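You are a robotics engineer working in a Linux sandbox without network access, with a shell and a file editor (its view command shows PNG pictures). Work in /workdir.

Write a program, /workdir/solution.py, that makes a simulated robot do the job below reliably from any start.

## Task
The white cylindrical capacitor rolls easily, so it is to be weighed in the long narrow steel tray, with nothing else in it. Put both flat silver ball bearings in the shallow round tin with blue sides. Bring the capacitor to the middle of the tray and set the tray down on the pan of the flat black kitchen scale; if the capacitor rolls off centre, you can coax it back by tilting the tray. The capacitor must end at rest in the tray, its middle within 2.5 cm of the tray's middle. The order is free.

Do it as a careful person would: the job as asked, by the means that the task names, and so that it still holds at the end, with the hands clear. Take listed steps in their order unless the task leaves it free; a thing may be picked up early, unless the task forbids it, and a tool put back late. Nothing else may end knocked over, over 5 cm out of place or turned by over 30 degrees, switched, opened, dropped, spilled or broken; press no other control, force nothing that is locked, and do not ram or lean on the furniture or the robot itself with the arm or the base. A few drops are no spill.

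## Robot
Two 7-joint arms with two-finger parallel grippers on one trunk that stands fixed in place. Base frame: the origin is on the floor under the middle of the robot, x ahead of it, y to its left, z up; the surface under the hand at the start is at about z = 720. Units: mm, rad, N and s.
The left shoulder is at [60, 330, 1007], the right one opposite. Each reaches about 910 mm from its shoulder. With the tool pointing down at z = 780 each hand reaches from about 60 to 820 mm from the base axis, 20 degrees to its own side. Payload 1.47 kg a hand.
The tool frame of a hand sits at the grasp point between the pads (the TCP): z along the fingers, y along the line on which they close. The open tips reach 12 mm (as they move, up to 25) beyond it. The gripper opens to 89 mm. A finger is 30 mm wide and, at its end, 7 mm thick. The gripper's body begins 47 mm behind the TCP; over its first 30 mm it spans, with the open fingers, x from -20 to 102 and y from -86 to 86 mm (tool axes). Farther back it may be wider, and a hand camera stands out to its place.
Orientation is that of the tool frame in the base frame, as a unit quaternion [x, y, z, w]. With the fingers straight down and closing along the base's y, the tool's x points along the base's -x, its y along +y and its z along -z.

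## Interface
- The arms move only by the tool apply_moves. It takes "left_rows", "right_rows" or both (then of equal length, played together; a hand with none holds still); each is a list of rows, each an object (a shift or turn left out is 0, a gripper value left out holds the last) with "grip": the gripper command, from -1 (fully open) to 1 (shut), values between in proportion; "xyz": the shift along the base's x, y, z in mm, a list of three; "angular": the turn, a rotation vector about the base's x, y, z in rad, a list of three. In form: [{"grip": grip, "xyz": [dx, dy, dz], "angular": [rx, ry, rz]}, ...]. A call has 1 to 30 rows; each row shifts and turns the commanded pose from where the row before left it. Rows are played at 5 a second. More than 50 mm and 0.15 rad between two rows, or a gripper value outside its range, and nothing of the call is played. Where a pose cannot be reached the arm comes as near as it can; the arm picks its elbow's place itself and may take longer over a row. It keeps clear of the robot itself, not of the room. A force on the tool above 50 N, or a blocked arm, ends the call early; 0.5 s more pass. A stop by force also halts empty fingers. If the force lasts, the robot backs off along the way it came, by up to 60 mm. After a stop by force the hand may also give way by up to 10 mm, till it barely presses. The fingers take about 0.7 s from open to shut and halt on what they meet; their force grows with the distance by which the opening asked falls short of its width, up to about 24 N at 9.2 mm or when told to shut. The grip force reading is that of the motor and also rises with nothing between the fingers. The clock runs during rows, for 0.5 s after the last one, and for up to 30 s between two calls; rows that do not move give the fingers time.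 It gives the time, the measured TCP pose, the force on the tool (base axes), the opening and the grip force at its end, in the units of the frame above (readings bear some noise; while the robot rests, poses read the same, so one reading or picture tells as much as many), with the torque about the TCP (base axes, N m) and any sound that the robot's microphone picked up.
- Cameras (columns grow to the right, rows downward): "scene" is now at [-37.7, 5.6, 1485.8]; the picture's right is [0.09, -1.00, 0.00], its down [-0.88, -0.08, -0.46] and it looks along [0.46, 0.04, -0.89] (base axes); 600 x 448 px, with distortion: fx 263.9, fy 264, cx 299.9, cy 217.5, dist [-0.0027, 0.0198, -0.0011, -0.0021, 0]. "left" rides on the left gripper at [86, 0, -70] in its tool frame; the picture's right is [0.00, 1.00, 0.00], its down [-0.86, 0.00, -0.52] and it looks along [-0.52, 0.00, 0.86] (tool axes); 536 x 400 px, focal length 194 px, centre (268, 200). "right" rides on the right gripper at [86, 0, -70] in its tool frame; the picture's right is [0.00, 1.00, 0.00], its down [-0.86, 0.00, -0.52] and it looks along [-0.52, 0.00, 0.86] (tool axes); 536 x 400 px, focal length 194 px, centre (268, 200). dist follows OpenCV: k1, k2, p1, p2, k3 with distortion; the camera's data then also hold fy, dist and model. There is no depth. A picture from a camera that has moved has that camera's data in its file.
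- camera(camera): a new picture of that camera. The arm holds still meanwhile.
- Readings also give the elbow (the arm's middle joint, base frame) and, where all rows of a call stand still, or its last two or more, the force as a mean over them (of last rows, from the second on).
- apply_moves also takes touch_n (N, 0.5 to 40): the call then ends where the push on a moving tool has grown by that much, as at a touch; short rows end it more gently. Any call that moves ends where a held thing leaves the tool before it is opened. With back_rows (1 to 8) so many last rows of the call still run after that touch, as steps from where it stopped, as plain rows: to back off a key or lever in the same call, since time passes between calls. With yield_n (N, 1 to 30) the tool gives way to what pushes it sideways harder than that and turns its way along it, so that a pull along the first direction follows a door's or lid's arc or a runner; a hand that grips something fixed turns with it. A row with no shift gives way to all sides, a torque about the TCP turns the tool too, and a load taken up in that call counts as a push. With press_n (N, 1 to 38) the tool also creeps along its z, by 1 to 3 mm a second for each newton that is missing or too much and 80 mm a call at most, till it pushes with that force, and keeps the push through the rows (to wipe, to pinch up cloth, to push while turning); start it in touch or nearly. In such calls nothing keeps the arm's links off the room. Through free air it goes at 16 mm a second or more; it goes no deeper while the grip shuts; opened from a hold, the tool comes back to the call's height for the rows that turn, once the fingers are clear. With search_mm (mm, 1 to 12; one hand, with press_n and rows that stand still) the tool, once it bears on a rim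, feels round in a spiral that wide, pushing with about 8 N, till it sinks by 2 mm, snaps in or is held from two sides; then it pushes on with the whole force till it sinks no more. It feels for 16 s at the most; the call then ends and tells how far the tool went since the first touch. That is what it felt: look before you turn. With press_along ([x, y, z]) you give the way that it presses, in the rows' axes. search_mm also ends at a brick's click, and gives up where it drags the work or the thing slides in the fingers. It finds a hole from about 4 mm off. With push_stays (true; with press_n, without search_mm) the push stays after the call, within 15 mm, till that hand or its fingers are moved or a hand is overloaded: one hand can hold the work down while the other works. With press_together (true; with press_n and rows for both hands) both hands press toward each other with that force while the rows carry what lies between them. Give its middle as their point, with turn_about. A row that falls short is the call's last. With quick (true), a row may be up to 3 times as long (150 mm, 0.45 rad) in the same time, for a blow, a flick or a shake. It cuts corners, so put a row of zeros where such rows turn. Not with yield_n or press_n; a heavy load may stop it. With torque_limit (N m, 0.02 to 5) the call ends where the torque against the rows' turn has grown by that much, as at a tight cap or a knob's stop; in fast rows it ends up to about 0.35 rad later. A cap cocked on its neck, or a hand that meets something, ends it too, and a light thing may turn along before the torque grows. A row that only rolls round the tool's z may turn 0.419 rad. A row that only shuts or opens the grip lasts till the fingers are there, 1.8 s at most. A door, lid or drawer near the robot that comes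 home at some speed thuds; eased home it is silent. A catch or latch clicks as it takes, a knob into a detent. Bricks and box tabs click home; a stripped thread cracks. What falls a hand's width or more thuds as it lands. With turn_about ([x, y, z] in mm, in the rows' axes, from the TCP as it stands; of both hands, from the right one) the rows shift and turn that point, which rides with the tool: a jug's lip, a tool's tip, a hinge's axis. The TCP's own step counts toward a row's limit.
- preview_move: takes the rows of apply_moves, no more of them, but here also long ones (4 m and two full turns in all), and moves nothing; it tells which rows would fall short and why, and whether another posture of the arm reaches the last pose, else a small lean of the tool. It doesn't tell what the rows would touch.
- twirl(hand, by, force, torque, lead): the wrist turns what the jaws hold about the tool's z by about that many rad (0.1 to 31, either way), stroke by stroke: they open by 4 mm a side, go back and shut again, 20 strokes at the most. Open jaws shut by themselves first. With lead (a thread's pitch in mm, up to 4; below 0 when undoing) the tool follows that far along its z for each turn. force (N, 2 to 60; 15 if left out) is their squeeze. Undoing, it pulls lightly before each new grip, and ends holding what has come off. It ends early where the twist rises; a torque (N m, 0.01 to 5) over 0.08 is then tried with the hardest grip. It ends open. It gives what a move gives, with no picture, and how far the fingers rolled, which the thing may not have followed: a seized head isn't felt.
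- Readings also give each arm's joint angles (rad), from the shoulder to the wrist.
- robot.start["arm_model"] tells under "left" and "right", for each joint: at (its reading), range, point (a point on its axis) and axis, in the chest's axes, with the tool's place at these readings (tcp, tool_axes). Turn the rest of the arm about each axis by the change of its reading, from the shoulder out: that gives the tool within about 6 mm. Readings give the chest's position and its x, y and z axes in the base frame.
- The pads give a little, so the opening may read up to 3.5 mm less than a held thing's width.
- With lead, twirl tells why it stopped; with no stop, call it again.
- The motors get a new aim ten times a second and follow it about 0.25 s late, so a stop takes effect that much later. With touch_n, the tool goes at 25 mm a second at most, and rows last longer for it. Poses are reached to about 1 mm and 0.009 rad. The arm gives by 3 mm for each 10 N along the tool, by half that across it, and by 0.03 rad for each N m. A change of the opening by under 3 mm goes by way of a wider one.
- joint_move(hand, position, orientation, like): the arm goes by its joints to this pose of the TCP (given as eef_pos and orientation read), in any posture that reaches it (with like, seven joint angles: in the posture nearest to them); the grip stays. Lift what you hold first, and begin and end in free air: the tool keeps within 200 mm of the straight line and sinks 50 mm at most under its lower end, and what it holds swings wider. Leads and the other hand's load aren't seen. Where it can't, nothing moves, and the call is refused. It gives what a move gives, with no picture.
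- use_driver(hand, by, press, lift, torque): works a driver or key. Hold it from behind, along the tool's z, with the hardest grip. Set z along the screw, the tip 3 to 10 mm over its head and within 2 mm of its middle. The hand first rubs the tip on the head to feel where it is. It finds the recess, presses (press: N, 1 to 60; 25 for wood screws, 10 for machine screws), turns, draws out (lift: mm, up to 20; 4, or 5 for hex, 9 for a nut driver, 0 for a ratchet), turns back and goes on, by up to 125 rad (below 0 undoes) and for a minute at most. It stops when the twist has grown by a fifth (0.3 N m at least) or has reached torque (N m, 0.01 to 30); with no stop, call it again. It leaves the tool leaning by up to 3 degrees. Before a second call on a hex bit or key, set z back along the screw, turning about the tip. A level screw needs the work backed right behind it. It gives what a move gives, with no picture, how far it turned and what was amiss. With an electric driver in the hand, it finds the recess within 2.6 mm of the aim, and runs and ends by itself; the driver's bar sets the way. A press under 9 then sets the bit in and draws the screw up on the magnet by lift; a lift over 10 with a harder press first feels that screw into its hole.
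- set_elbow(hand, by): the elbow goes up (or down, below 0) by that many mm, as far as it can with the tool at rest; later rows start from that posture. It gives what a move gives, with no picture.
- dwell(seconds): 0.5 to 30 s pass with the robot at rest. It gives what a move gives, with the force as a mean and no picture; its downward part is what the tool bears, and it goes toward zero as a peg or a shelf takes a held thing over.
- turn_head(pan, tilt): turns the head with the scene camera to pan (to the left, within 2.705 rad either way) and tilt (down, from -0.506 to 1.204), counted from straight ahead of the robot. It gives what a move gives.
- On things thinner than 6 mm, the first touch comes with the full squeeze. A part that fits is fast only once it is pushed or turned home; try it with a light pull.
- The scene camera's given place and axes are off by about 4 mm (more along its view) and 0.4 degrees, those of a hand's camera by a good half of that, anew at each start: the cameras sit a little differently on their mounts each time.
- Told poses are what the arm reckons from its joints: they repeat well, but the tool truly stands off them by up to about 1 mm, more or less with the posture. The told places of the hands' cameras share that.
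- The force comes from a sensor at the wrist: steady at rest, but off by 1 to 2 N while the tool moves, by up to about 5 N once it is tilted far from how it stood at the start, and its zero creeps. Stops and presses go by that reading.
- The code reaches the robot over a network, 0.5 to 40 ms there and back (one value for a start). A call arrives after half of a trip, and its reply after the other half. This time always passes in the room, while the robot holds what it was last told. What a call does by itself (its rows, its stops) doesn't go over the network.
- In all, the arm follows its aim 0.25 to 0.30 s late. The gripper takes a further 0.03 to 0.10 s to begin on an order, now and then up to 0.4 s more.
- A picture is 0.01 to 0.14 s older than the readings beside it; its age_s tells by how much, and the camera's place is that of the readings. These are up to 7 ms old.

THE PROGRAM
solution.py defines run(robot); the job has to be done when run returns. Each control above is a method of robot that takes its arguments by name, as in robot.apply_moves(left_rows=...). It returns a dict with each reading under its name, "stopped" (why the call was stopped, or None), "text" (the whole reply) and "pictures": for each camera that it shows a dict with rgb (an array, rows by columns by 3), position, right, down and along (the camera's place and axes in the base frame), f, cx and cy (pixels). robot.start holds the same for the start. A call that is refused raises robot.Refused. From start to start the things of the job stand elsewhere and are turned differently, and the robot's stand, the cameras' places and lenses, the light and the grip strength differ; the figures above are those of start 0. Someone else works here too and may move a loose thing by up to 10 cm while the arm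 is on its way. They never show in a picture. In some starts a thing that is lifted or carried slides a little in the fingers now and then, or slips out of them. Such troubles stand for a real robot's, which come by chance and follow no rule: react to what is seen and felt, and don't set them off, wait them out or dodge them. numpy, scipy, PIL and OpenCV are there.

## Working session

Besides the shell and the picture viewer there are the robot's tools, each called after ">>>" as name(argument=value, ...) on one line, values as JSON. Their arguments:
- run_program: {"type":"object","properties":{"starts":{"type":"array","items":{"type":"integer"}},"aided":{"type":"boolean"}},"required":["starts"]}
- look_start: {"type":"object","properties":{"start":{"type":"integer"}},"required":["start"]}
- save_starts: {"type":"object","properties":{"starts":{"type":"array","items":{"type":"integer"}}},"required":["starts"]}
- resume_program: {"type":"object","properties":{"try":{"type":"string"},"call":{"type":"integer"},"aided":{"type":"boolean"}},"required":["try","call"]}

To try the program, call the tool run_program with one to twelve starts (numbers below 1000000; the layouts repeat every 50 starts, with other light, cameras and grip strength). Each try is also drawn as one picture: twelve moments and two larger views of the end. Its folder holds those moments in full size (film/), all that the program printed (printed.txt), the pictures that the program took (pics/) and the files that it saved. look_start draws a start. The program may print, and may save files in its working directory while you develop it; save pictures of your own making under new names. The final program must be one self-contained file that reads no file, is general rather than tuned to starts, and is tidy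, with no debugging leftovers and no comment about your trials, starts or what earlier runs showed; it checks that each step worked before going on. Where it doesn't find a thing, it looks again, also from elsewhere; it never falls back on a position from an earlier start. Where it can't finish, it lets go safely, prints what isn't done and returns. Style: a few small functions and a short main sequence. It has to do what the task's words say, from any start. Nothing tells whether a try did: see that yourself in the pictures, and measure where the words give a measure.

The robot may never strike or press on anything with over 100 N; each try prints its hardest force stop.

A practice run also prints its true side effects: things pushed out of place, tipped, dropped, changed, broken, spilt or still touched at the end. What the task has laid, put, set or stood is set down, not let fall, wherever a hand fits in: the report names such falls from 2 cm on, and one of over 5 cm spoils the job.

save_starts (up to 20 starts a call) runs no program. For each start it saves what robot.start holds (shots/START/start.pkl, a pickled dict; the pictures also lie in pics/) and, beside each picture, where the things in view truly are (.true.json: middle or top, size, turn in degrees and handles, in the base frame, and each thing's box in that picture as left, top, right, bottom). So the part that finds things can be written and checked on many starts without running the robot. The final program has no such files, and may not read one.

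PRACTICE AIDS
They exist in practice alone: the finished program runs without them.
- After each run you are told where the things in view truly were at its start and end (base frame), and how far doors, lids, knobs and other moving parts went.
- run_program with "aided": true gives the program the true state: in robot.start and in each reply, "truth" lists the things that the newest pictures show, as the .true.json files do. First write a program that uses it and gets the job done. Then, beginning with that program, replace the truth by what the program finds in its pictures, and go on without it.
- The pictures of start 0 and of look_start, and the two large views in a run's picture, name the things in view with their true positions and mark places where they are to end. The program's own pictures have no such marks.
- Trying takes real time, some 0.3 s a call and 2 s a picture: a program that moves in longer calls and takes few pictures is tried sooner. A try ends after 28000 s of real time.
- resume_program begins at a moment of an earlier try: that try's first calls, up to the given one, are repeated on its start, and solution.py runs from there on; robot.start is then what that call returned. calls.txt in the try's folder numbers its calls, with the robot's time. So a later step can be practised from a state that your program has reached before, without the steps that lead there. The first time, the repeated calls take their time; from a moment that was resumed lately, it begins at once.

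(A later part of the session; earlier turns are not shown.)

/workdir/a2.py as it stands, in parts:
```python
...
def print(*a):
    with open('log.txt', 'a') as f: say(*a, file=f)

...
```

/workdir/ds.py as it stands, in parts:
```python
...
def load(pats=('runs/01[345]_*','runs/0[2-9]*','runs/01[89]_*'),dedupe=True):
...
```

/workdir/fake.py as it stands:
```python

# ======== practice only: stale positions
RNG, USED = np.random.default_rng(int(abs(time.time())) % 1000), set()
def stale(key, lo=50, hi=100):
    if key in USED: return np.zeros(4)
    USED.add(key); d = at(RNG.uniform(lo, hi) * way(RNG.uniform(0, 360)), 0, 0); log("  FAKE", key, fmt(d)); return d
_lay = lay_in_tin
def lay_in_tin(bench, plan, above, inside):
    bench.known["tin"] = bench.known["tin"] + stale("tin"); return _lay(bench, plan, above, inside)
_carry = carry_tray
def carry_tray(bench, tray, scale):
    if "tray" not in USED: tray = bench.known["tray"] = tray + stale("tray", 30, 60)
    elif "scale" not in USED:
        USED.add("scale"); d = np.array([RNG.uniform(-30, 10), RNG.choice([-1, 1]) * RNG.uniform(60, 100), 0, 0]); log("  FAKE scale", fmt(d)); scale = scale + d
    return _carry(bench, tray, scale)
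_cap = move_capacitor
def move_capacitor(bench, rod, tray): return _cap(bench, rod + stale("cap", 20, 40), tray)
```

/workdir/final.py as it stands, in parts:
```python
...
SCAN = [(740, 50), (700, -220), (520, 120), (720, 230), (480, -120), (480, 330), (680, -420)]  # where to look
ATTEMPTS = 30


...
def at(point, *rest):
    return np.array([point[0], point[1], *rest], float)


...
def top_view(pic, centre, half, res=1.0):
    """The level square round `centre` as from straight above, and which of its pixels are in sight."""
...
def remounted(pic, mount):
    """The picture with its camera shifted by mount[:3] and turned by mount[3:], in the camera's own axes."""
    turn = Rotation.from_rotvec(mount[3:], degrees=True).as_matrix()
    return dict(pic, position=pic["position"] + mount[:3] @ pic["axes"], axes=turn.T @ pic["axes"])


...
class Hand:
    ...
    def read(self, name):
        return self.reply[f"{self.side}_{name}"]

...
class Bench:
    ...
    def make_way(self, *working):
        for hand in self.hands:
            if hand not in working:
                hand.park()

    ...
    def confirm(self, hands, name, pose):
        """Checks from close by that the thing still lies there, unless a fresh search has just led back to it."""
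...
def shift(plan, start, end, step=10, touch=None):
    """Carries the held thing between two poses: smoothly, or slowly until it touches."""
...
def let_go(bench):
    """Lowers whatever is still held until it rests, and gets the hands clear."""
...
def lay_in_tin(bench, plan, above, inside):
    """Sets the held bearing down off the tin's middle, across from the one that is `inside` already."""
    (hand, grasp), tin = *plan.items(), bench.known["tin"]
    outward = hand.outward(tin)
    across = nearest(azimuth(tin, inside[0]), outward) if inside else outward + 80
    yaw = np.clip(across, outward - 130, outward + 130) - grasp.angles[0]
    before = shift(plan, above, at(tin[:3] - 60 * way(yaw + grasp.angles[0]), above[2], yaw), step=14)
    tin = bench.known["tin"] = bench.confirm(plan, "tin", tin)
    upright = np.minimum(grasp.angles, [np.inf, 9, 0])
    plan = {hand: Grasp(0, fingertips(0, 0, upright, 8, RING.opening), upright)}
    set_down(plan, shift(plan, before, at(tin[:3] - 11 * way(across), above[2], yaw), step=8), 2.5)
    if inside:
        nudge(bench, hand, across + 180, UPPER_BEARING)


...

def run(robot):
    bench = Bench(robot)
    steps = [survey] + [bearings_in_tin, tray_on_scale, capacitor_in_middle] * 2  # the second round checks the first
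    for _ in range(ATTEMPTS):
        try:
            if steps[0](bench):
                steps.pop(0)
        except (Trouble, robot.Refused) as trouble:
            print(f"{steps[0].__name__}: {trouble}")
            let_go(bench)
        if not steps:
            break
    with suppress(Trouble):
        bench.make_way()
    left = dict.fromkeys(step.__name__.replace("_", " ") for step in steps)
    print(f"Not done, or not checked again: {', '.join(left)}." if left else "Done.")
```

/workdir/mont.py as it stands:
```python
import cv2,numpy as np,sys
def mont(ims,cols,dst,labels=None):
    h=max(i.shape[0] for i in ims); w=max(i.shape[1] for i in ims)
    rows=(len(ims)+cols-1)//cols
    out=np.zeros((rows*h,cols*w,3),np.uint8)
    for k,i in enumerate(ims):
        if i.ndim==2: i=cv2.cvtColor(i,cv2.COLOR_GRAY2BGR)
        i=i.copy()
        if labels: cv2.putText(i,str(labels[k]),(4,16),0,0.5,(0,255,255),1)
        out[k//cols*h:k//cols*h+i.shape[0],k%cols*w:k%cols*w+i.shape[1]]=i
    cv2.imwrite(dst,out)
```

>>> run_program(starts=[100,104,119], aided=true)

```text
start 100: the program ran to its end; ended at 1468 s after 1070 calls; force stops 0; side effects: none; picture: runs/029_start100/film.png
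truly, at the start (base frame, mm): ball bearing middle [736.0, 115.0, 727.0], turned 93.0 degrees; shallow liner tin middle [449.0, 164.0, 731.0], turned 82.0 degrees; ball bearing middle [739.0, 55.0, 727.0], turned 93.0 degrees; new fan capacitor middle [721.0, 236.0, 734.0], turned 93.0 degrees; steel iron tray top [735.0, 135.0, 722.0], turned 93.0 degrees; steel iron tray middle [735.0, 135.0, 727.0], turned 93.0 degrees; kitchen scale pan top [702.0, -170.0, 738.0], turned 90.0 degrees; steel varnish cup middle [535.0, -130.0, 751.0], turned 90.0 degrees; open varnish tin middle [535.0, -240.0, 763.0], turned 90.0 degrees; wiping rag middle [534.0, 23.0, 723.0], its own corners [[595.0, -40.0, 723.0], [584.0, 88.0, 723.0], [476.0, 85.0, 724.0], [487.0, -43.0, 723.0]], 100% lying open; fan rotor middle [320.0, 269.0, 743.0], turned 90.0 degrees; kitchen scale middle [720.0, -170.0, 729.0], turned 90.0 degrees; motor shell middle [320.0, -110.0, 734.0], turned 90.0 degrees; fibre slot wedge middle [508.0, 239.0, 721.0], turned 104.0 degrees; fibre slot wedge middle [527.0, 235.0, 721.0], turned 96.0 degrees; rewound round stator middle [320.0, 30.0, 738.0], turned 90.0 degrees
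truly, at the end (base frame, mm): ball bearing middle [473.0, 222.0, 737.0], turned 8.0 degrees; shallow liner tin middle [449.0, 160.0, 731.0], turned 82.0 degrees; ball bearing middle [441.0, 143.0, 729.0], turned 166.0 degrees; new fan capacitor middle [718.0, 235.0, 734.0], turned 93.0 degrees; steel iron tray top [735.0, 135.0, 722.0], turned 93.0 degrees; steel iron tray middle [735.0, 135.0, 727.0], turned 93.0 degrees; kitchen scale pan top [702.0, -170.0, 738.0], turned 90.0 degrees; insulation film square middle [545.0, 406.0, 720.0], its own corners [[554.0, 392.0, 720.0], [559.0, 415.0, 720.0], [536.0, 420.0, 720.0], [531.0, 398.0, 720.0]], 100% lying open; insulation film square middle [545.0, 370.0, 720.0], its own corners [[550.0, 354.0, 720.0], [561.0, 374.0, 720.0], [540.0, 386.0, 720.0], [529.0, 366.0, 720.0]], 100% lying open; insulation film square middle [545.0, 442.0, 720.0], its own corners [[558.0, 432.0, 720.0], [556.0, 455.0, 720.0], [532.0, 453.0, 720.0], [534.0, 430.0, 720.0]], 100% lying open; insulation film square middle [507.0, 414.0, 720.0], its own corners [[523.0, 413.0, 720.0], [509.0, 431.0, 720.0], [490.0, 416.0, 720.0], [504.0, 398.0, 720.0]], 100% lying open; insulation film square middle [507.0, 378.0, 720.0], its own corners [[522.0, 372.0, 720.0], [514.0, 393.0, 720.0], [492.0, 385.0, 720.0], [500.0, 363.0, 720.0]], 100% lying open; insulation film square middle [507.0, 450.0, 720.0], its own corners [[523.0, 453.0, 720.0], [504.0, 467.0, 720.0], [491.0, 447.0, 720.0], [509.0, 434.0, 720.0]], 100% lying open; open varnish tin middle [535.0, -240.0, 763.0], turned 90.0 degrees; pressboard terminal plate middle [710.0, -370.0, 722.0], turned 90.0 degrees; small motor rotor middle [731.0, 504.0, 740.0], turned 152.0 degrees
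truly, parts that move: kitchen scale tare button slides from 0 (shut) to 2 (open) mm: -0 at the start, -0 to -0 on the way, -0 at the end
bearings_in_tin: the tin is no longer where it was
bearings_in_tin: the bearing is nowhere to be seen
bearings_in_tin: the bearing is nowhere to be seen
bearings_in_tin: the bearing is nowhere to be seen
bearings_in_tin: the bearing is nowhere to be seen
bearings_in_tin: the bearing is nowhere to be seen
bearings_in_tin: the bearing is nowhere to be seen
bearings_in_tin: the bearing is nowhere to be seen
bearings_in_tin: the bearing is nowhere to be seen
bearings_in_tin: the bearing is nowhere to be seen
bearings_in_tin: the bearing is nowhere to be seen
bearings_in_tin: the bearing is nowhere to be seen
bearings_in_tin: the bearing is nowhere to be seen
bearings_in_tin: the bearing is nowhere to be seen
bearings_in_tin: the bearing is nowhere to be seen
bearings_in_tin: the bearing is nowhere to be seen
bearings_in_tin: the bearing is nowhere to be seen
bearings_in_tin: the bearing is nowhere to be seen
bearings_in_tin: the bearing is nowhere to be seen
bearings_in_tin: the bearing is nowhere to be seen
bearings_in_tin: the bearing is nowhere to be seen
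bearings_in_tin: the bearing is nowhere to be seen
bearings_in_tin: the bearing is nowhere to be seen
bearings_in_tin: the bearing is nowhere to be seen
bearings_in_tin: the bearing is nowhere to be seen
bearings_in_tin: the bearing is nowhere to be seen
bearings_in_tin: the bearing is nowhere to be seen
Not done, or not checked again: bearings in tin, tray on scale, capacitor in middle.

start 104: the program ran to its end; ended at 1439 s after 1044 calls; force stops 0; side effects: none; picture: runs/029_start104/film.png
truly, at the start (base frame, mm): ball bearing middle [761.0, 51.0, 727.0], turned 52.0 degrees; shallow liner tin middle [561.0, 91.0, 731.0], turned 92.0 degrees; ball bearing middle [723.0, 4.0, 727.0], turned 52.0 degrees; new fan capacitor middle [829.0, 151.0, 734.0], turned 52.0 degrees; steel iron tray top [773.0, 66.0, 722.0], turned 52.0 degrees; steel iron tray middle [773.0, 66.0, 727.0], turned 52.0 degrees; kitchen scale pan top [702.0, -220.0, 738.0], turned 90.0 degrees; steel varnish cup middle [535.0, -180.0, 751.0], turned 90.0 degrees; open varnish tin middle [535.0, -290.0, 763.0], turned 90.0 degrees; wiping rag middle [534.0, -27.0, 723.0], its own corners [[595.0, -90.0, 723.0], [584.0, 38.0, 723.0], [476.0, 35.0, 724.0], [487.0, -93.0, 723.0]], 100% lying open; kitchen scale middle [720.0, -220.0, 729.0], turned 90.0 degrees; motor shell middle [320.0, -160.0, 734.0], turned 90.0 degrees; fan rotor middle [320.0, 219.0, 743.0], turned 90.0 degrees; rewound round stator middle [320.0, -20.0, 738.0], turned 90.0 degrees; kitchen scale tare button middle [806.0, -165.0, 739.0], slid to -0.0 (shut 0.0, open 2.0); fibre slot wedge middle [508.0, 189.0, 721.0], turned 104.0 degrees
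truly, at the end (base frame, mm): ball bearing middle [549.0, 145.0, 737.0], turned -137.0 degrees; shallow liner tin middle [562.0, 88.0, 731.0], turned 92.0 degrees; ball bearing middle [572.0, 71.0, 729.0], turned 142.0 degrees; new fan capacitor middle [827.0, 153.0, 735.0], turned 52.0 degrees; steel iron tray top [773.0, 66.0, 722.0], turned 52.0 degrees; steel iron tray middle [773.0, 66.0, 727.0], turned 52.0 degrees; kitchen scale pan top [702.0, -220.0, 738.0], turned 90.0 degrees; open varnish tin middle [535.0, -290.0, 763.0], turned 90.0 degrees; insulation film square middle [545.0, 392.0, 720.0], its own corners [[558.0, 382.0, 720.0], [556.0, 405.0, 720.0], [532.0, 403.0, 720.0], [534.0, 380.0, 720.0]], 100% lying open; insulation film square middle [545.0, 356.0, 720.0], its own corners [[554.0, 342.0, 720.0], [559.0, 365.0, 720.0], [536.0, 370.0, 720.0], [531.0, 348.0, 720.0]], 100% lying open; insulation film square middle [507.0, 400.0, 720.0], its own corners [[523.0, 403.0, 720.0], [504.0, 417.0, 720.0], [491.0, 397.0, 720.0], [509.0, 384.0, 720.0]], 100% lying open; insulation film square middle [507.0, 364.0, 720.0], its own corners [[523.0, 363.0, 720.0], [509.0, 381.0, 720.0], [490.0, 366.0, 720.0], [504.0, 348.0, 720.0]], 100% lying open; insulation film square middle [545.0, 320.0, 720.0], its own corners [[550.0, 304.0, 720.0], [561.0, 324.0, 720.0], [540.0, 336.0, 720.0], [529.0, 316.0, 720.0]], 100% lying open; insulation film square middle [507.0, 328.0, 720.0], its own corners [[522.0, 322.0, 720.0], [514.0, 343.0, 720.0], [492.0, 335.0, 720.0], [500.0, 313.0, 720.0]], 100% lying open; bearing cup middle [615.0, 528.0, 728.0], turned 90.0 degrees; pressboard terminal plate middle [710.0, -420.0, 722.0], turned 90.0 degrees
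truly, parts that move: kitchen scale tare button slides from 0 (shut) to 2 (open) mm: -0 at the start, -0 to -0 on the way, -0 at the end
bearings_in_tin: the tin is no longer where it was
bearings_in_tin: the bearing is nowhere to be seen
bearings_in_tin: the bearing is nowhere to be seen
bearings_in_tin: the bearing is nowhere to be seen
bearings_in_tin: the bearing is nowhere to be seen
bearings_in_tin: the bearing is nowhere to be seen
bearings_in_tin: the bearing is nowhere to be seen
bearings_in_tin: the bearing is nowhere to be seen
bearings_in_tin: the bearing is nowhere to be seen
bearings_in_tin: the bearing is nowhere to be seen
bearings_in_tin: the bearing is nowhere to be seen
bearings_in_tin: the bearing is nowhere to be seen
bearings_in_tin: the bearing is nowhere to be seen
bearings_in_tin: the bearing is nowhere to be seen
bearings_in_tin: the bearing is nowhere to be seen
bearings_in_tin: the bearing is nowhere to be seen
bearings_in_tin: the bearing is nowhere to be seen
bearings_in_tin: the bearing is nowhere to be seen
bearings_in_tin: the bearing is nowhere to be seen
bearings_in_tin: the bearing is nowhere to be seen
bearings_in_tin: the bearing is nowhere to be seen
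bearings_in_tin: the bearing is nowhere to be seen
bearings_in_tin: the bearing is nowhere to be seen
bearings_in_tin: the bearing is nowhere to be seen
bearings_in_tin: the bearing is nowhere to be seen
bearings_in_tin: the bearing is nowhere to be seen
bearings_in_tin: the bearing is nowhere to be seen
Not done, or not checked again: bearings in tin, tray on scale, capacitor in middle.

start 119: the program ran to its end; ended at 1492 s after 1048 calls; force stops 0; side effects: none; picture: runs/029_start119/film.png
truly, at the start (base frame, mm): ball bearing middle [720.0, 50.0, 727.0], turned 90.0 degrees; shallow liner tin middle [417.0, 91.0, 731.0], turned 107.0 degrees; ball bearing middle [720.0, -10.0, 727.0], turned 90.0 degrees; new fan capacitor middle [711.0, 171.0, 734.0], turned 90.0 degrees; steel iron tray top [720.0, 70.0, 722.0], turned 90.0 degrees; steel iron tray middle [720.0, 70.0, 727.0], turned 90.0 degrees; kitchen scale pan top [702.0, -220.0, 738.0], turned 90.0 degrees; fibre slot wedge middle [508.0, 189.0, 721.0], turned 104.0 degrees; fibre slot wedge middle [527.0, 185.0, 721.0], turned 96.0 degrees; steel varnish cup middle [535.0, -180.0, 751.0], turned 90.0 degrees; fibre slot wedge middle [546.0, 189.0, 721.0], turned 88.0 degrees; fibre slot wedge middle [565.0, 185.0, 721.0], turned 80.0 degrees; insulation film square middle [507.0, 328.0, 720.0], its own corners [[522.0, 322.0, 720.0], [514.0, 343.0, 720.0], [492.0, 334.0, 720.0], [500.0, 313.0, 720.0]], 100% lying open; insulation film square middle [545.0, 320.0, 720.0], its own corners [[550.0, 304.0, 720.0], [561.0, 324.0, 720.0], [540.0, 336.0, 720.0], [529.0, 316.0, 720.0]], 100% lying open; motor shell middle [320.0, -160.0, 734.0], turned 90.0 degrees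; fan rotor middle [320.0, 219.0, 743.0], turned 90.0 degrees
truly, at the end (base frame, mm): ball bearing middle [397.0, 136.0, 737.0], turned -169.0 degrees; shallow liner tin middle [416.0, 90.0, 731.0], turned 106.0 degrees; ball bearing middle [403.0, 76.0, 729.0], turned 169.0 degrees; new fan capacitor middle [708.0, 171.0, 735.0], turned 90.0 degrees; steel iron tray top [720.0, 70.0, 722.0], turned 90.0 degrees; steel iron tray middle [720.0, 70.0, 727.0], turned 90.0 degrees; kitchen scale pan top [702.0, -220.0, 738.0], turned 90.0 degrees; open varnish tin middle [535.0, -290.0, 763.0], turned 90.0 degrees; insulation film square middle [545.0, 392.0, 720.0], its own corners [[558.0, 381.0, 720.0], [556.0, 404.0, 720.0], [532.0, 403.0, 720.0], [534.0, 380.0, 720.0]], 100% lying open; insulation film square middle [545.0, 356.0, 720.0], its own corners [[554.0, 342.0, 720.0], [559.0, 365.0, 720.0], [536.0, 370.0, 720.0], [531.0, 348.0, 720.0]], 100% lying open; insulation film square middle [507.0, 400.0, 720.0], its own corners [[523.0, 403.0, 720.0], [504.0, 416.0, 720.0], [491.0, 397.0, 720.0], [510.0, 384.0, 720.0]], 100% lying open; insulation film square middle [507.0, 364.0, 720.0], its own corners [[524.0, 362.0, 720.0], [509.0, 380.0, 720.0], [490.0, 366.0, 720.0], [505.0, 348.0, 720.0]], 100% lying open; insulation film square middle [545.0, 320.0, 720.0], its own corners [[550.0, 304.0, 720.0], [561.0, 324.0, 720.0], [540.0, 336.0, 720.0], [529.0, 316.0, 720.0]], 100% lying open; insulation film square middle [507.0, 328.0, 720.0], its own corners [[522.0, 322.0, 720.0], [514.0, 343.0, 720.0], [492.0, 334.0, 720.0], [500.0, 313.0, 720.0]], 100% lying open; bearing cup middle [615.0, 528.0, 728.0], turned 90.0 degrees; pressboard terminal plate middle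 [710.0, -420.0, 722.0], turned 90.0 degrees
truly, parts that move: kitchen scale tare button slides from 0 (shut) to 2 (open) mm: -0 at the start, -0 to -0 on the way, -0 at the end
bearings_in_tin: the tin is no longer where it was
bearings_in_tin: the bearing is nowhere to be seen
bearings_in_tin: the bearing is nowhere to be seen
bearings_in_tin: the bearing is nowhere to be seen
bearings_in_tin: the bearing is nowhere to be seen
bearings_in_tin: the bearing is nowhere to be seen
bearings_in_tin: the bearing is nowhere to be seen
bearings_in_tin: the bearing is nowhere to be seen
bearings_in_tin: the bearing is nowhere to be seen
bearings_in_tin: the bearing is nowhere to be seen
bearings_in_tin: the bearing is nowhere to be seen
bearings_in_tin: the bearing is nowhere to be seen
bearings_in_tin: the bearing is nowhere to be seen
bearings_in_tin: the bearing is nowhere to be seen
bearings_in_tin: the bearing is nowhere to be seen
bearings_in_tin: the bearing is nowhere to be seen
bearings_in_tin: the bearing is nowhere to be seen
bearings_in_tin: the bearing is nowhere to be seen
bearings_in_tin: the bearing is nowhere to be seen
bearings_in_tin: the bearing is nowhere to be seen
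bearings_in_tin: the bearing is nowhere to be seen
bearings_in_tin: the bearing is nowhere to be seen
bearings_in_tin: the bearing is nowhere to be seen
bearings_in_tin: the bearing is nowhere to be seen
bearings_in_tin: the bearing is nowhere to be seen
bearings_in_tin: the bearing is nowhere to be seen
bearings_in_tin: the bearing is nowhere to be seen
Not done, or not checked again: bearings in tin, tray on scale, capacitor in middle.
```

```bash
cd /workdir && for s in 100 104 119; do sed -n '/FAKE/,+14p' runs/029_start$s/log.txt | cut -c1-200; echo; done; cat > e15.py <<'E'
import pickle,glob,numpy as np,cv2
import final as F
from mont import *
ims=[];tags=[]
for st,c in ((100,(461,190)),(104,(555,116)),(119,(406,113))):
    S=pickle.load(open(f'runs/029_start{st}/shots.pkl','rb'))
    i=[k for k,s in enumerate(S) if s['tag']=='confirm tin'][0]
    j=[k for k,s in enumerate(S) if s['tag']=='search tin' and k>i][0]
    ims.append(cv2.resize(S[i]['rgb'][:400,68:468,::-1],(401,401)));tags.append(f'{st} confirm')
    s=S[j]
    pic=F.remounted(dict(s,axes=np.array([s['right'],s['down'],s['along']])),s['mount'])
    rgb,seen=F.top_view(pic,F.at(c,735),200,0.4)
    ims.append(np.uint8(np.clip(rgb,0,255))[...,::-1].copy());tags.append(f'{st} after')
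mont(ims[0::2]+ims[1::2],3,'v/a.png',tags[0::2]+tags[1::2])
E
python3 e15.py
```

```text
  FAKE tin [13.1,94.5,0,0]
      true 30 {'bearing': '[441,203,760,0,0] [739,55,727,0,0]', 'capacitor': '[718,235,734,93,0]'}
  TROUBLE bearings_in_tin Trouble('the tin is no longer where it was')
let_go t=151
  release left [444.3,208.5,742.3] w 34.8 fz 0.5
bearings_in_tin t=156
      true 31 {'bearing': '[473,222,737,0,90] [739,55,727,0,0]'}
    search tin #31+1 [450.1,163,720,0] err 1.5
    search tin #32+1 [450.1,164,720,0] err 1.1
    search tray #33+1 [735.5,134,720,93] err 1.1
    search bearing #34+1 [740,54.5,720,93] err 1.1
    confirm bearing #35 [738.5,55,720,0] err 0.5
  seize left [7,-2,5] [-15,9,0] cost 9 dz -2.2 w 34.8 f 27.6 q [0.4, 1.1, 0.0]
      true 36 {'bearing': '[473,222,737,0,90] [418,114,759,0,0]'}
    confirm tin #36 [450.1,163,720,0] err 1.5

  FAKE tin [13.1,94.5,0,0]
      true 21 {'bearing': '[549,131,760,0,0] [724,3,727,0,0]'}
  TROUBLE bearings_in_tin Trouble('the tin is no longer where it was')
let_go t=111
  release left [553.6,137.8,745] w 34.7 fz -0.6
bearings_in_tin t=117
      true 22 {'bearing': '[549,145,737,0,90] [724,3,727,0,0]'}
    search tin #22+1 [562.1,91,720,0] err 1.1
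    search tin #23+1 [562.1,91,720,0] err 1.1
    search tray #24+1 [774.5,66.5,720,51.5] err 1.6
    search bearing #25+1 [725,3.5,720,51.5] err 1.1
    confirm bearing #26 [722,3,720,0] err 2.0
  seize right [6,3,5] [30,9,-0] cost 9 dz -1.8 w 34.7 f 21.7 q [0.4, 1.2, 0.0]
      true 27 {'bearing': '[549,145,737,0,90] [592,39,760,0,0]'}
    confirm tin #27 [560.6,91,720,0] err 0.4

  FAKE tin [13.1,94.5,0,0]
      true 23 {'bearing': '[400,136,760,0,0] [720,-10,727,0,0]', 'capacitor': '[708,171,734,90,0]'}
  TROUBLE bearings_in_tin Trouble('the tin is no longer where it was')
let_go t=128
  release left [402.6,141.6,742.4] w 34.4 fz -0.1
bearings_in_tin t=134
      true 24 {'bearing': '[398,137,738,0,59] [720,-10,727,0,0]'}
    search tin #24+1 [417.6,92,720,0] err 1.2
    search tin #25+1 [418.1,92,720,0] err 1.5
    search tray #26+1 [720.5,70,720,90] err 0.5
    search bearing #27+1 [720.5,-8,720,90] err 2.1
    confirm bearing #28 [720.5,-8.5,720,0] err 1.6
  seize left [6,-3,5] [-30,9,0] cost 9 dz -2.3 w 34.7 f 27.2 q [0.4, 1.2, 0.1]
      true 29 {'bearing': '[398,137,738,0,59] [377,48,754,0,5]'}
    confirm tin #29 [417.1,91,720,0] err 0.1
```

View /workdir/v/a.png

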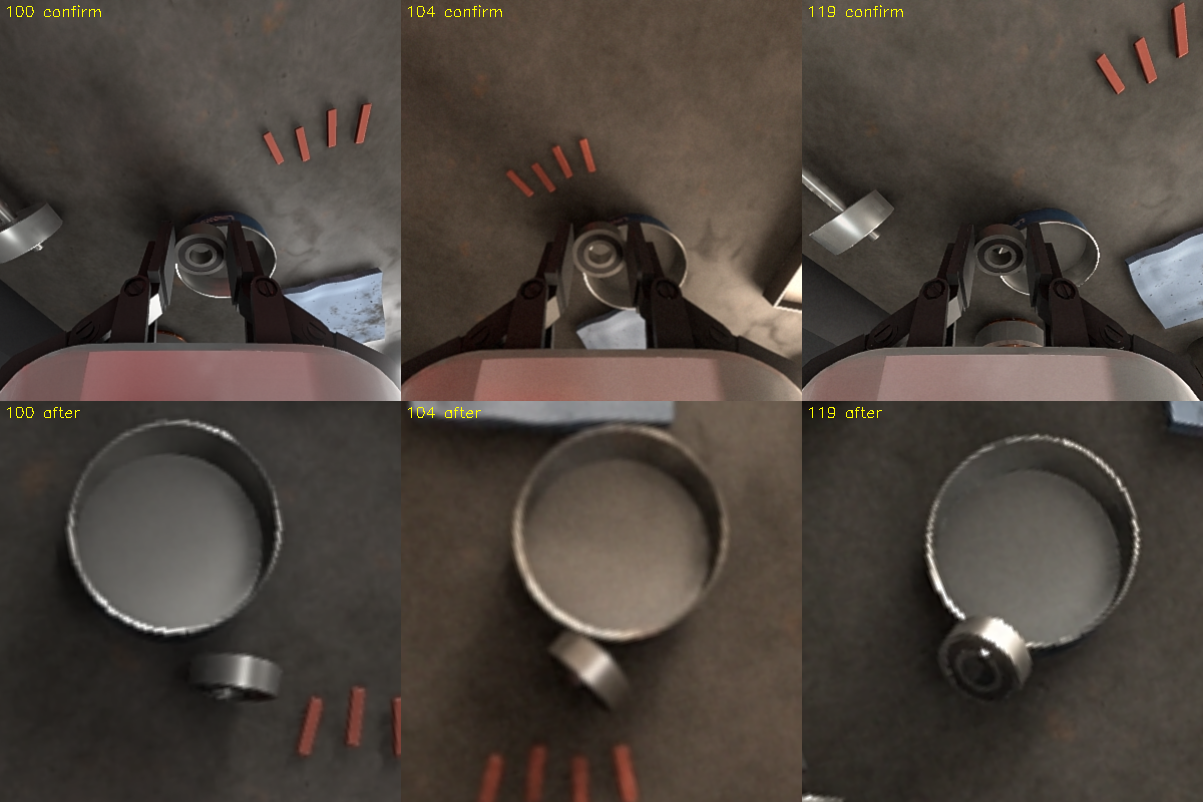

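```bash
cd /workdir && python3 - <<'E'
s=open('final.py').read()
def rep(a,b):
    global s
    assert s.count(a)==1,(s.count(a),a)
    s=s.replace(a,b)
rep('''    tin = bench.known["tin"] = bench.confirm(plan, "tin", tin)
''','''    try:
        tin = bench.known["tin"] = bench.confirm(plan, "tin", tin)
    except Trouble:
        shift(plan, before, above, step=14)  # to be let go where it lay, not on whatever is here now
        raise
''')
rep(s[s.index("def run(robot):"):],'''def work_on(bench, step):
    """Repeats a step until its goal holds; gives the number of the attempt that found it so, or else 0."""
    for attempt in range(1, ATTEMPTS + 1):
        try:
            if step(bench):
                return attempt
        except (Trouble, bench.robot.Refused) as trouble:
            print(f"{step.__name__}: {trouble}")
            let_go(bench)
    return 0


def run(robot):
    bench = Bench(robot)
    undone = steps = [bearings_in_tin, tray_on_scale, capacitor_in_middle]
    if work_on(bench, survey):
        for _ in range(ROUNDS):  # until a whole round finds nothing left to do
            if not (undone := [step for step in steps if work_on(bench, step) != 1]):
                break
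    with suppress(Trouble):
        bench.make_way()
    names = ", ".join(step.__name__.replace("_", " ") for step in undone)
    print(f"Not done, or not checked again: {names}." if undone else "Done.")
''')
rep("ATTEMPTS = 30\n","ROUNDS, ATTEMPTS = 3, 10                 # times through the job; goes at one step in a round\n")
open('final.py','w').write(s)
f=open('fake.py').read()
f+='''_run2 = run
def run(robot):
    global RNG
    RNG = np.random.default_rng(int(robot.start["pictures"]["left"]["rgb"].sum()) % 100000); _run2(robot)
'''
open('fake.py','w').write(f)
E
cat final.py dbg.py fake.py > solution.py; python3 -c "import solution"
```

```text
(no output)
```

>>> run_program(starts=[100,104,119,127], aided=true)

```text
start 100: the program ran to its end; ended at 532 s after 312 calls; force stops 0; side effects: none; picture: runs/030_start100/film.png
truly, at the start (base frame, mm): ball bearing middle [736.0, 115.0, 727.0], turned 93.0 degrees; shallow liner tin middle [449.0, 164.0, 731.0], turned 82.0 degrees; ball bearing middle [739.0, 55.0, 727.0], turned 93.0 degrees; new fan capacitor middle [721.0, 236.0, 734.0], turned 93.0 degrees; steel iron tray top [735.0, 135.0, 722.0], turned 93.0 degrees; steel iron tray middle [735.0, 135.0, 727.0], turned 93.0 degrees; kitchen scale pan top [702.0, -170.0, 738.0], turned 90.0 degrees; steel varnish cup middle [535.0, -130.0, 751.0], turned 90.0 degrees; open varnish tin middle [535.0, -240.0, 763.0], turned 90.0 degrees; wiping rag middle [534.0, 23.0, 723.0], its own corners [[595.0, -40.0, 723.0], [584.0, 88.0, 723.0], [476.0, 85.0, 724.0], [487.0, -43.0, 723.0]], 100% lying open; fan rotor middle [320.0, 269.0, 743.0], turned 90.0 degrees; kitchen scale middle [720.0, -170.0, 729.0], turned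 90.0 degrees; motor shell middle [320.0, -110.0, 734.0], turned 90.0 degrees; fibre slot wedge middle [508.0, 239.0, 721.0], turned 104.0 degrees; fibre slot wedge middle [527.0, 235.0, 721.0], turned 96.0 degrees; rewound round stator middle [320.0, 30.0, 738.0], turned 90.0 degrees
truly, at the end (base frame, mm): ball bearing middle [440.0, 145.0, 729.0], turned 164.0 degrees; shallow liner tin middle [449.0, 162.0, 731.0], turned 82.0 degrees; ball bearing middle [459.0, 177.0, 729.0], turned -14.0 degrees; new fan capacitor middle [713.0, -171.0, 753.0], turned 90.0 degrees; steel iron tray top [702.0, -170.0, 740.0], turned 90.0 degrees; steel iron tray middle [702.0, -170.0, 745.0], turned 90.0 degrees; kitchen scale pan top [702.0, -170.0, 738.0], turned 90.0 degrees; insulation film square middle [545.0, 406.0, 720.0], its own corners [[554.0, 392.0, 720.0], [559.0, 415.0, 720.0], [536.0, 420.0, 720.0], [531.0, 398.0, 720.0]], 100% lying open; insulation film square middle [545.0, 370.0, 720.0], its own corners [[550.0, 354.0, 720.0], [561.0, 374.0, 720.0], [540.0, 386.0, 720.0], [529.0, 366.0, 720.0]], 100% lying open; insulation film square middle [545.0, 442.0, 720.0], its own corners [[558.0, 432.0, 720.0], [556.0, 455.0, 720.0], [532.0, 453.0, 720.0], [534.0, 430.0, 720.0]], 100% lying open; insulation film square middle [507.0, 414.0, 720.0], its own corners [[523.0, 413.0, 720.0], [509.0, 431.0, 720.0], [490.0, 416.0, 720.0], [504.0, 398.0, 720.0]], 100% lying open; insulation film square middle [507.0, 378.0, 720.0], its own corners [[522.0, 372.0, 720.0], [514.0, 393.0, 720.0], [492.0, 385.0, 720.0], [500.0, 363.0, 720.0]], 100% lying open; insulation film square middle [507.0, 450.0, 720.0], its own corners [[523.0, 453.0, 720.0], [504.0, 467.0, 720.0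], [491.0, 447.0, 720.0], [509.0, 434.0, 720.0]], 100% lying open; open varnish tin middle [535.0, -240.0, 763.0], turned 90.0 degrees; pressboard terminal plate middle [710.0, -370.0, 722.0], turned 90.0 degrees; small motor rotor middle [731.0, 504.0, 740.0], turned 152.0 degrees
truly, parts that move: kitchen scale tare button slides from 0 (shut) to 2 (open) mm: -0 at the start, -0 to -0 on the way, -0 at the end; vice jaw slides from 0 (shut) to 80 (open) mm: 0 at the start, 0 to 0 on the way, 0 at the end; vice screw bar turns from 0 (shut) to 200 (open) degrees: 0 at the start, 0 to 0 on the way, 0 at the end
bearings_in_tin: the tin is no longer where it was
tray_on_scale: the capacitor is no longer where it was
tray_on_scale: the tray is no longer where it was
Done.

start 104: the program ran to its end; ended at 637 s after 378 calls; force stops 0; side effects: none; picture: runs/030_start104/film.png
truly, at the start (base frame, mm): ball bearing middle [761.0, 51.0, 727.0], turned 52.0 degrees; shallow liner tin middle [561.0, 91.0, 731.0], turned 92.0 degrees; ball bearing middle [723.0, 4.0, 727.0], turned 52.0 degrees; new fan capacitor middle [829.0, 151.0, 734.0], turned 52.0 degrees; steel iron tray top [773.0, 66.0, 722.0], turned 52.0 degrees; steel iron tray middle [773.0, 66.0, 727.0], turned 52.0 degrees; kitchen scale pan top [702.0, -220.0, 738.0], turned 90.0 degrees; steel varnish cup middle [535.0, -180.0, 751.0], turned 90.0 degrees; open varnish tin middle [535.0, -290.0, 763.0], turned 90.0 degrees; wiping rag middle [534.0, -27.0, 723.0], its own corners [[595.0, -90.0, 723.0], [584.0, 38.0, 723.0], [476.0, 35.0, 724.0], [487.0, -93.0, 723.0]], 100% lying open; kitchen scale middle [720.0, -220.0, 729.0], turned 90.0 degrees; motor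 shell middle [320.0, -160.0, 734.0], turned 90.0 degrees; fan rotor middle [320.0, 219.0, 743.0], turned 90.0 degrees; rewound round stator middle [320.0, -20.0, 738.0], turned 90.0 degrees; kitchen scale tare button middle [806.0, -165.0, 739.0], slid to -0.0 (shut 0.0, open 2.0); fibre slot wedge middle [508.0, 189.0, 721.0], turned 104.0 degrees
truly, at the end (base frame, mm): ball bearing middle [555.0, 71.0, 729.0], turned 112.0 degrees; shallow liner tin middle [564.0, 88.0, 731.0], turned 91.0 degrees; ball bearing middle [572.0, 103.0, 729.0], turned -75.0 degrees; new fan capacitor middle [699.0, -220.0, 753.0], turned 100.0 degrees; steel iron tray top [702.0, -219.0, 740.0], turned 100.0 degrees; steel iron tray middle [702.0, -219.0, 745.0], turned 100.0 degrees; kitchen scale pan top [702.0, -220.0, 738.0], turned 90.0 degrees; open varnish tin middle [535.0, -290.0, 763.0], turned 90.0 degrees; insulation film square middle [545.0, 392.0, 720.0], its own corners [[558.0, 382.0, 720.0], [556.0, 405.0, 720.0], [532.0, 403.0, 720.0], [534.0, 380.0, 720.0]], 100% lying open; insulation film square middle [545.0, 356.0, 720.0], its own corners [[554.0, 342.0, 720.0], [559.0, 365.0, 720.0], [536.0, 370.0, 720.0], [531.0, 348.0, 720.0]], 100% lying open; insulation film square middle [507.0, 400.0, 720.0], its own corners [[523.0, 403.0, 720.0], [504.0, 417.0, 720.0], [491.0, 397.0, 720.0], [509.0, 384.0, 720.0]], 100% lying open; insulation film square middle [507.0, 364.0, 720.0], its own corners [[523.0, 363.0, 720.0], [509.0, 381.0, 720.0], [490.0, 366.0, 720.0], [504.0, 348.0, 720.0]], 100% lying open; insulation film square middle [545.0, 320.0, 720.0], its own corners [[550.0, 304.0, 720.0], [561.0, 324.0, 720.0], [540.0, 336.0, 720.0], [529.0, 316.0,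 720.0]], 100% lying open; insulation film square middle [507.0, 328.0, 720.0], its own corners [[522.0, 322.0, 720.0], [514.0, 343.0, 720.0], [492.0, 335.0, 720.0], [500.0, 313.0, 720.0]], 100% lying open; bearing cup middle [615.0, 528.0, 728.0], turned 90.0 degrees; pressboard terminal plate middle [710.0, -420.0, 722.0], turned 90.0 degrees
truly, parts that move: kitchen scale tare button slides from 0 (shut) to 2 (open) mm: -0 at the start, -0 to -0 on the way, -0 at the end; vice jaw slides from 0 (shut) to 80 (open) mm: 0 at the start, 0 to 0 on the way, 0 at the end
bearings_in_tin: the tin is no longer where it was
tray_on_scale: the capacitor is no longer where it was
tray_on_scale: the tray is no longer where it was
Done.

start 119: the program ran to its end; ended at 665 s after 371 calls; force stops 0; side effects: none; picture: runs/030_start119/film.png
truly, at the start (base frame, mm): ball bearing middle [720.0, 50.0, 727.0], turned 90.0 degrees; shallow liner tin middle [417.0, 91.0, 731.0], turned 107.0 degrees; ball bearing middle [720.0, -10.0, 727.0], turned 90.0 degrees; new fan capacitor middle [711.0, 171.0, 734.0], turned 90.0 degrees; steel iron tray top [720.0, 70.0, 722.0], turned 90.0 degrees; steel iron tray middle [720.0, 70.0, 727.0], turned 90.0 degrees; kitchen scale pan top [702.0, -220.0, 738.0], turned 90.0 degrees; fibre slot wedge middle [508.0, 189.0, 721.0], turned 104.0 degrees; fibre slot wedge middle [527.0, 185.0, 721.0], turned 96.0 degrees; steel varnish cup middle [535.0, -180.0, 751.0], turned 90.0 degrees; fibre slot wedge middle [546.0, 189.0, 721.0], turned 88.0 degrees; fibre slot wedge middle [565.0, 185.0, 721.0], turned 80.0 degrees; insulation film square middle [507.0, 328.0, 720.0], its own corners [[522.0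, 322.0, 720.0], [514.0, 343.0, 720.0], [492.0, 334.0, 720.0], [500.0, 313.0, 720.0]], 100% lying open; insulation film square middle [545.0, 320.0, 720.0], its own corners [[550.0, 304.0, 720.0], [561.0, 324.0, 720.0], [540.0, 336.0, 720.0], [529.0, 316.0, 720.0]], 100% lying open; motor shell middle [320.0, -160.0, 734.0], turned 90.0 degrees; fan rotor middle [320.0, 219.0, 743.0], turned 90.0 degrees
truly, at the end (base frame, mm): ball bearing middle [403.0, 75.0, 729.0], turned 169.0 degrees; shallow liner tin middle [416.0, 89.0, 731.0], turned 107.0 degrees; ball bearing middle [429.0, 101.0, 729.0], turned -12.0 degrees; new fan capacitor middle [708.0, -211.0, 753.0], turned 90.0 degrees; steel iron tray top [701.0, -218.0, 740.0], turned 90.0 degrees; steel iron tray middle [701.0, -218.0, 745.0], turned 90.0 degrees; kitchen scale pan top [702.0, -220.0, 738.0], turned 90.0 degrees; open varnish tin middle [535.0, -290.0, 763.0], turned 90.0 degrees; insulation film square middle [545.0, 392.0, 720.0], its own corners [[558.0, 381.0, 720.0], [556.0, 404.0, 720.0], [532.0, 403.0, 720.0], [534.0, 380.0, 720.0]], 100% lying open; insulation film square middle [545.0, 356.0, 720.0], its own corners [[554.0, 342.0, 720.0], [559.0, 365.0, 720.0], [536.0, 370.0, 720.0], [531.0, 348.0, 720.0]], 100% lying open; insulation film square middle [507.0, 400.0, 720.0], its own corners [[523.0, 403.0, 720.0], [504.0, 416.0, 720.0], [491.0, 397.0, 720.0], [510.0, 384.0, 720.0]], 100% lying open; insulation film square middle [507.0, 364.0, 720.0], its own corners [[524.0, 362.0, 720.0], [509.0, 380.0, 720.0], [490.0, 366.0, 720.0], [505.0, 348.0, 720.0]], 100% lying open; insulation film square middle [545.0, 320.0, 720.0], its own corners [[550.0, 304.0, 720.0], [561.0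, 324.0, 720.0], [540.0, 336.0, 720.0], [529.0, 316.0, 720.0]], 100% lying open; insulation film square middle [507.0, 328.0, 720.0], its own corners [[522.0, 322.0, 720.0], [514.0, 343.0, 720.0], [492.0, 334.0, 720.0], [500.0, 313.0, 720.0]], 100% lying open; pressboard terminal plate middle [710.0, -420.0, 722.0], turned 90.0 degrees; bearing cup middle [615.0, 528.0, 728.0], turned 90.0 degrees
truly, parts that move: kitchen scale tare button slides from 0 (shut) to 2 (open) mm: -0 at the start, -0 to -0 on the way, -0 at the end
bearings_in_tin: the tin is no longer where it was
tray_on_scale: the capacitor is no longer where it was
tray_on_scale: the tray is no longer where it was
tray_on_scale: stopped in row 30 (left hand): the held thing left the tool; the commanded pose is now the measured one
tray_on_scale: the tray is no longer where it was
tray_on_scale: the tray is no longer where it was
Done.

start 127: the program ran to its end; ended at 700 s after 410 calls; force stops 0; side effects: scale was pushed out of place; picture: runs/030_start127/film.png
truly, at the start (base frame, mm): ball bearing middle [720.0, 50.0, 727.0], turned 90.0 degrees; shallow liner tin middle [516.0, 122.0, 731.0], turned -86.0 degrees; ball bearing middle [720.0, -10.0, 727.0], turned 90.0 degrees; new fan capacitor middle [711.0, 171.0, 734.0], turned 90.0 degrees; steel iron tray top [720.0, 70.0, 722.0], turned 90.0 degrees; steel iron tray middle [720.0, 70.0, 727.0], turned 90.0 degrees; kitchen scale pan top [702.0, -220.0, 738.0], turned 90.0 degrees; steel varnish cup middle [535.0, -180.0, 751.0], turned 90.0 degrees; open varnish tin middle [535.0, -290.0, 763.0], turned 90.0 degrees; motor shell middle [320.0, -160.0, 734.0], turned 90.0 degrees; wiping rag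 middle [534.0, -27.0, 723.0], its own corners [[595.0, -90.0, 723.0], [584.0, 38.0, 723.0], [476.0, 35.0, 724.0], [487.0, -93.0, 723.0]], 100% lying open; insulation film square middle [507.0, 328.0, 720.0], its own corners [[522.0, 322.0, 720.0], [514.0, 343.0, 720.0], [492.0, 335.0, 720.0], [500.0, 313.0, 720.0]], 100% lying open; rewound round stator middle [320.0, -20.0, 738.0], turned 90.0 degrees; insulation film square middle [545.0, 320.0, 720.0], its own corners [[550.0, 304.0, 720.0], [561.0, 324.0, 720.0], [540.0, 336.0, 720.0], [529.0, 316.0, 720.0]], 100% lying open; insulation film square middle [507.0, 364.0, 720.0], its own corners [[523.0, 363.0, 720.0], [509.0, 381.0, 720.0], [490.0, 366.0, 720.0], [504.0, 348.0, 720.0]], 100% lying open; fibre slot wedge middle [508.0, 189.0, 721.0], turned 104.0 degrees
truly, at the end (base frame, mm): ball bearing middle [507.0, 103.0, 729.0], turned -179.0 degrees; shallow liner tin middle [516.0, 120.0, 731.0], turned -85.0 degrees; ball bearing middle [526.0, 135.0, 729.0], turned -28.0 degrees; new fan capacitor middle [714.0, -331.0, 752.0], turned 110.0 degrees; steel iron tray top [714.0, -331.0, 740.0], turned 110.0 degrees; steel iron tray middle [714.0, -331.0, 745.0], turned 110.0 degrees; kitchen scale pan top [711.0, -334.0, 738.0], turned 101.0 degrees; open varnish tin middle [535.0, -290.0, 763.0], turned 90.0 degrees; insulation film square middle [545.0, 392.0, 720.0], its own corners [[558.0, 382.0, 720.0], [556.0, 405.0, 720.0], [532.0, 403.0, 720.0], [534.0, 380.0, 720.0]], 100% lying open; insulation film square middle [545.0, 356.0, 720.0], its own corners [[554.0, 342.0, 720.0], [559.0, 365.0, 720.0], [536.0, 370.0, 720.0], [531.0, 348.0, 720.0]], 100% lying open; insulation film square middle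 [507.0, 400.0, 720.0], its own corners [[523.0, 403.0, 720.0], [504.0, 417.0, 720.0], [491.0, 397.0, 720.0], [509.0, 384.0, 720.0]], 100% lying open; insulation film square middle [507.0, 364.0, 720.0], its own corners [[523.0, 363.0, 720.0], [509.0, 381.0, 720.0], [490.0, 366.0, 720.0], [504.0, 348.0, 720.0]], 100% lying open; insulation film square middle [545.0, 320.0, 720.0], its own corners [[550.0, 304.0, 720.0], [561.0, 324.0, 720.0], [540.0, 336.0, 720.0], [529.0, 316.0, 720.0]], 100% lying open; insulation film square middle [507.0, 328.0, 720.0], its own corners [[522.0, 322.0, 720.0], [514.0, 343.0, 720.0], [492.0, 335.0, 720.0], [500.0, 313.0, 720.0]], 100% lying open; bearing cup middle [615.0, 528.0, 728.0], turned 90.0 degrees; pressboard terminal plate middle [716.0, -423.0, 722.0], turned 89.0 degrees
truly, parts that move: kitchen scale tare button slides from 0 (shut) to 2 (open) mm: -0 at the start, -0 to -0 on the way, -0 at the end; vice jaw slides from 0 (shut) to 80 (open) mm: 0 at the start, 0 to 0 on the way, 0 at the end
bearings_in_tin: the tin is no longer where it was
tray_on_scale: the capacitor is no longer where it was
tray_on_scale: the tray is no longer where it was
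tray_on_scale: stopped in row 30 (right hand): the held thing left the tool; the commanded pose is now the measured one
tray_on_scale: stopped in row 22 (right hand): the held thing left the tool; the commanded pose is now the measured one
Done.
```

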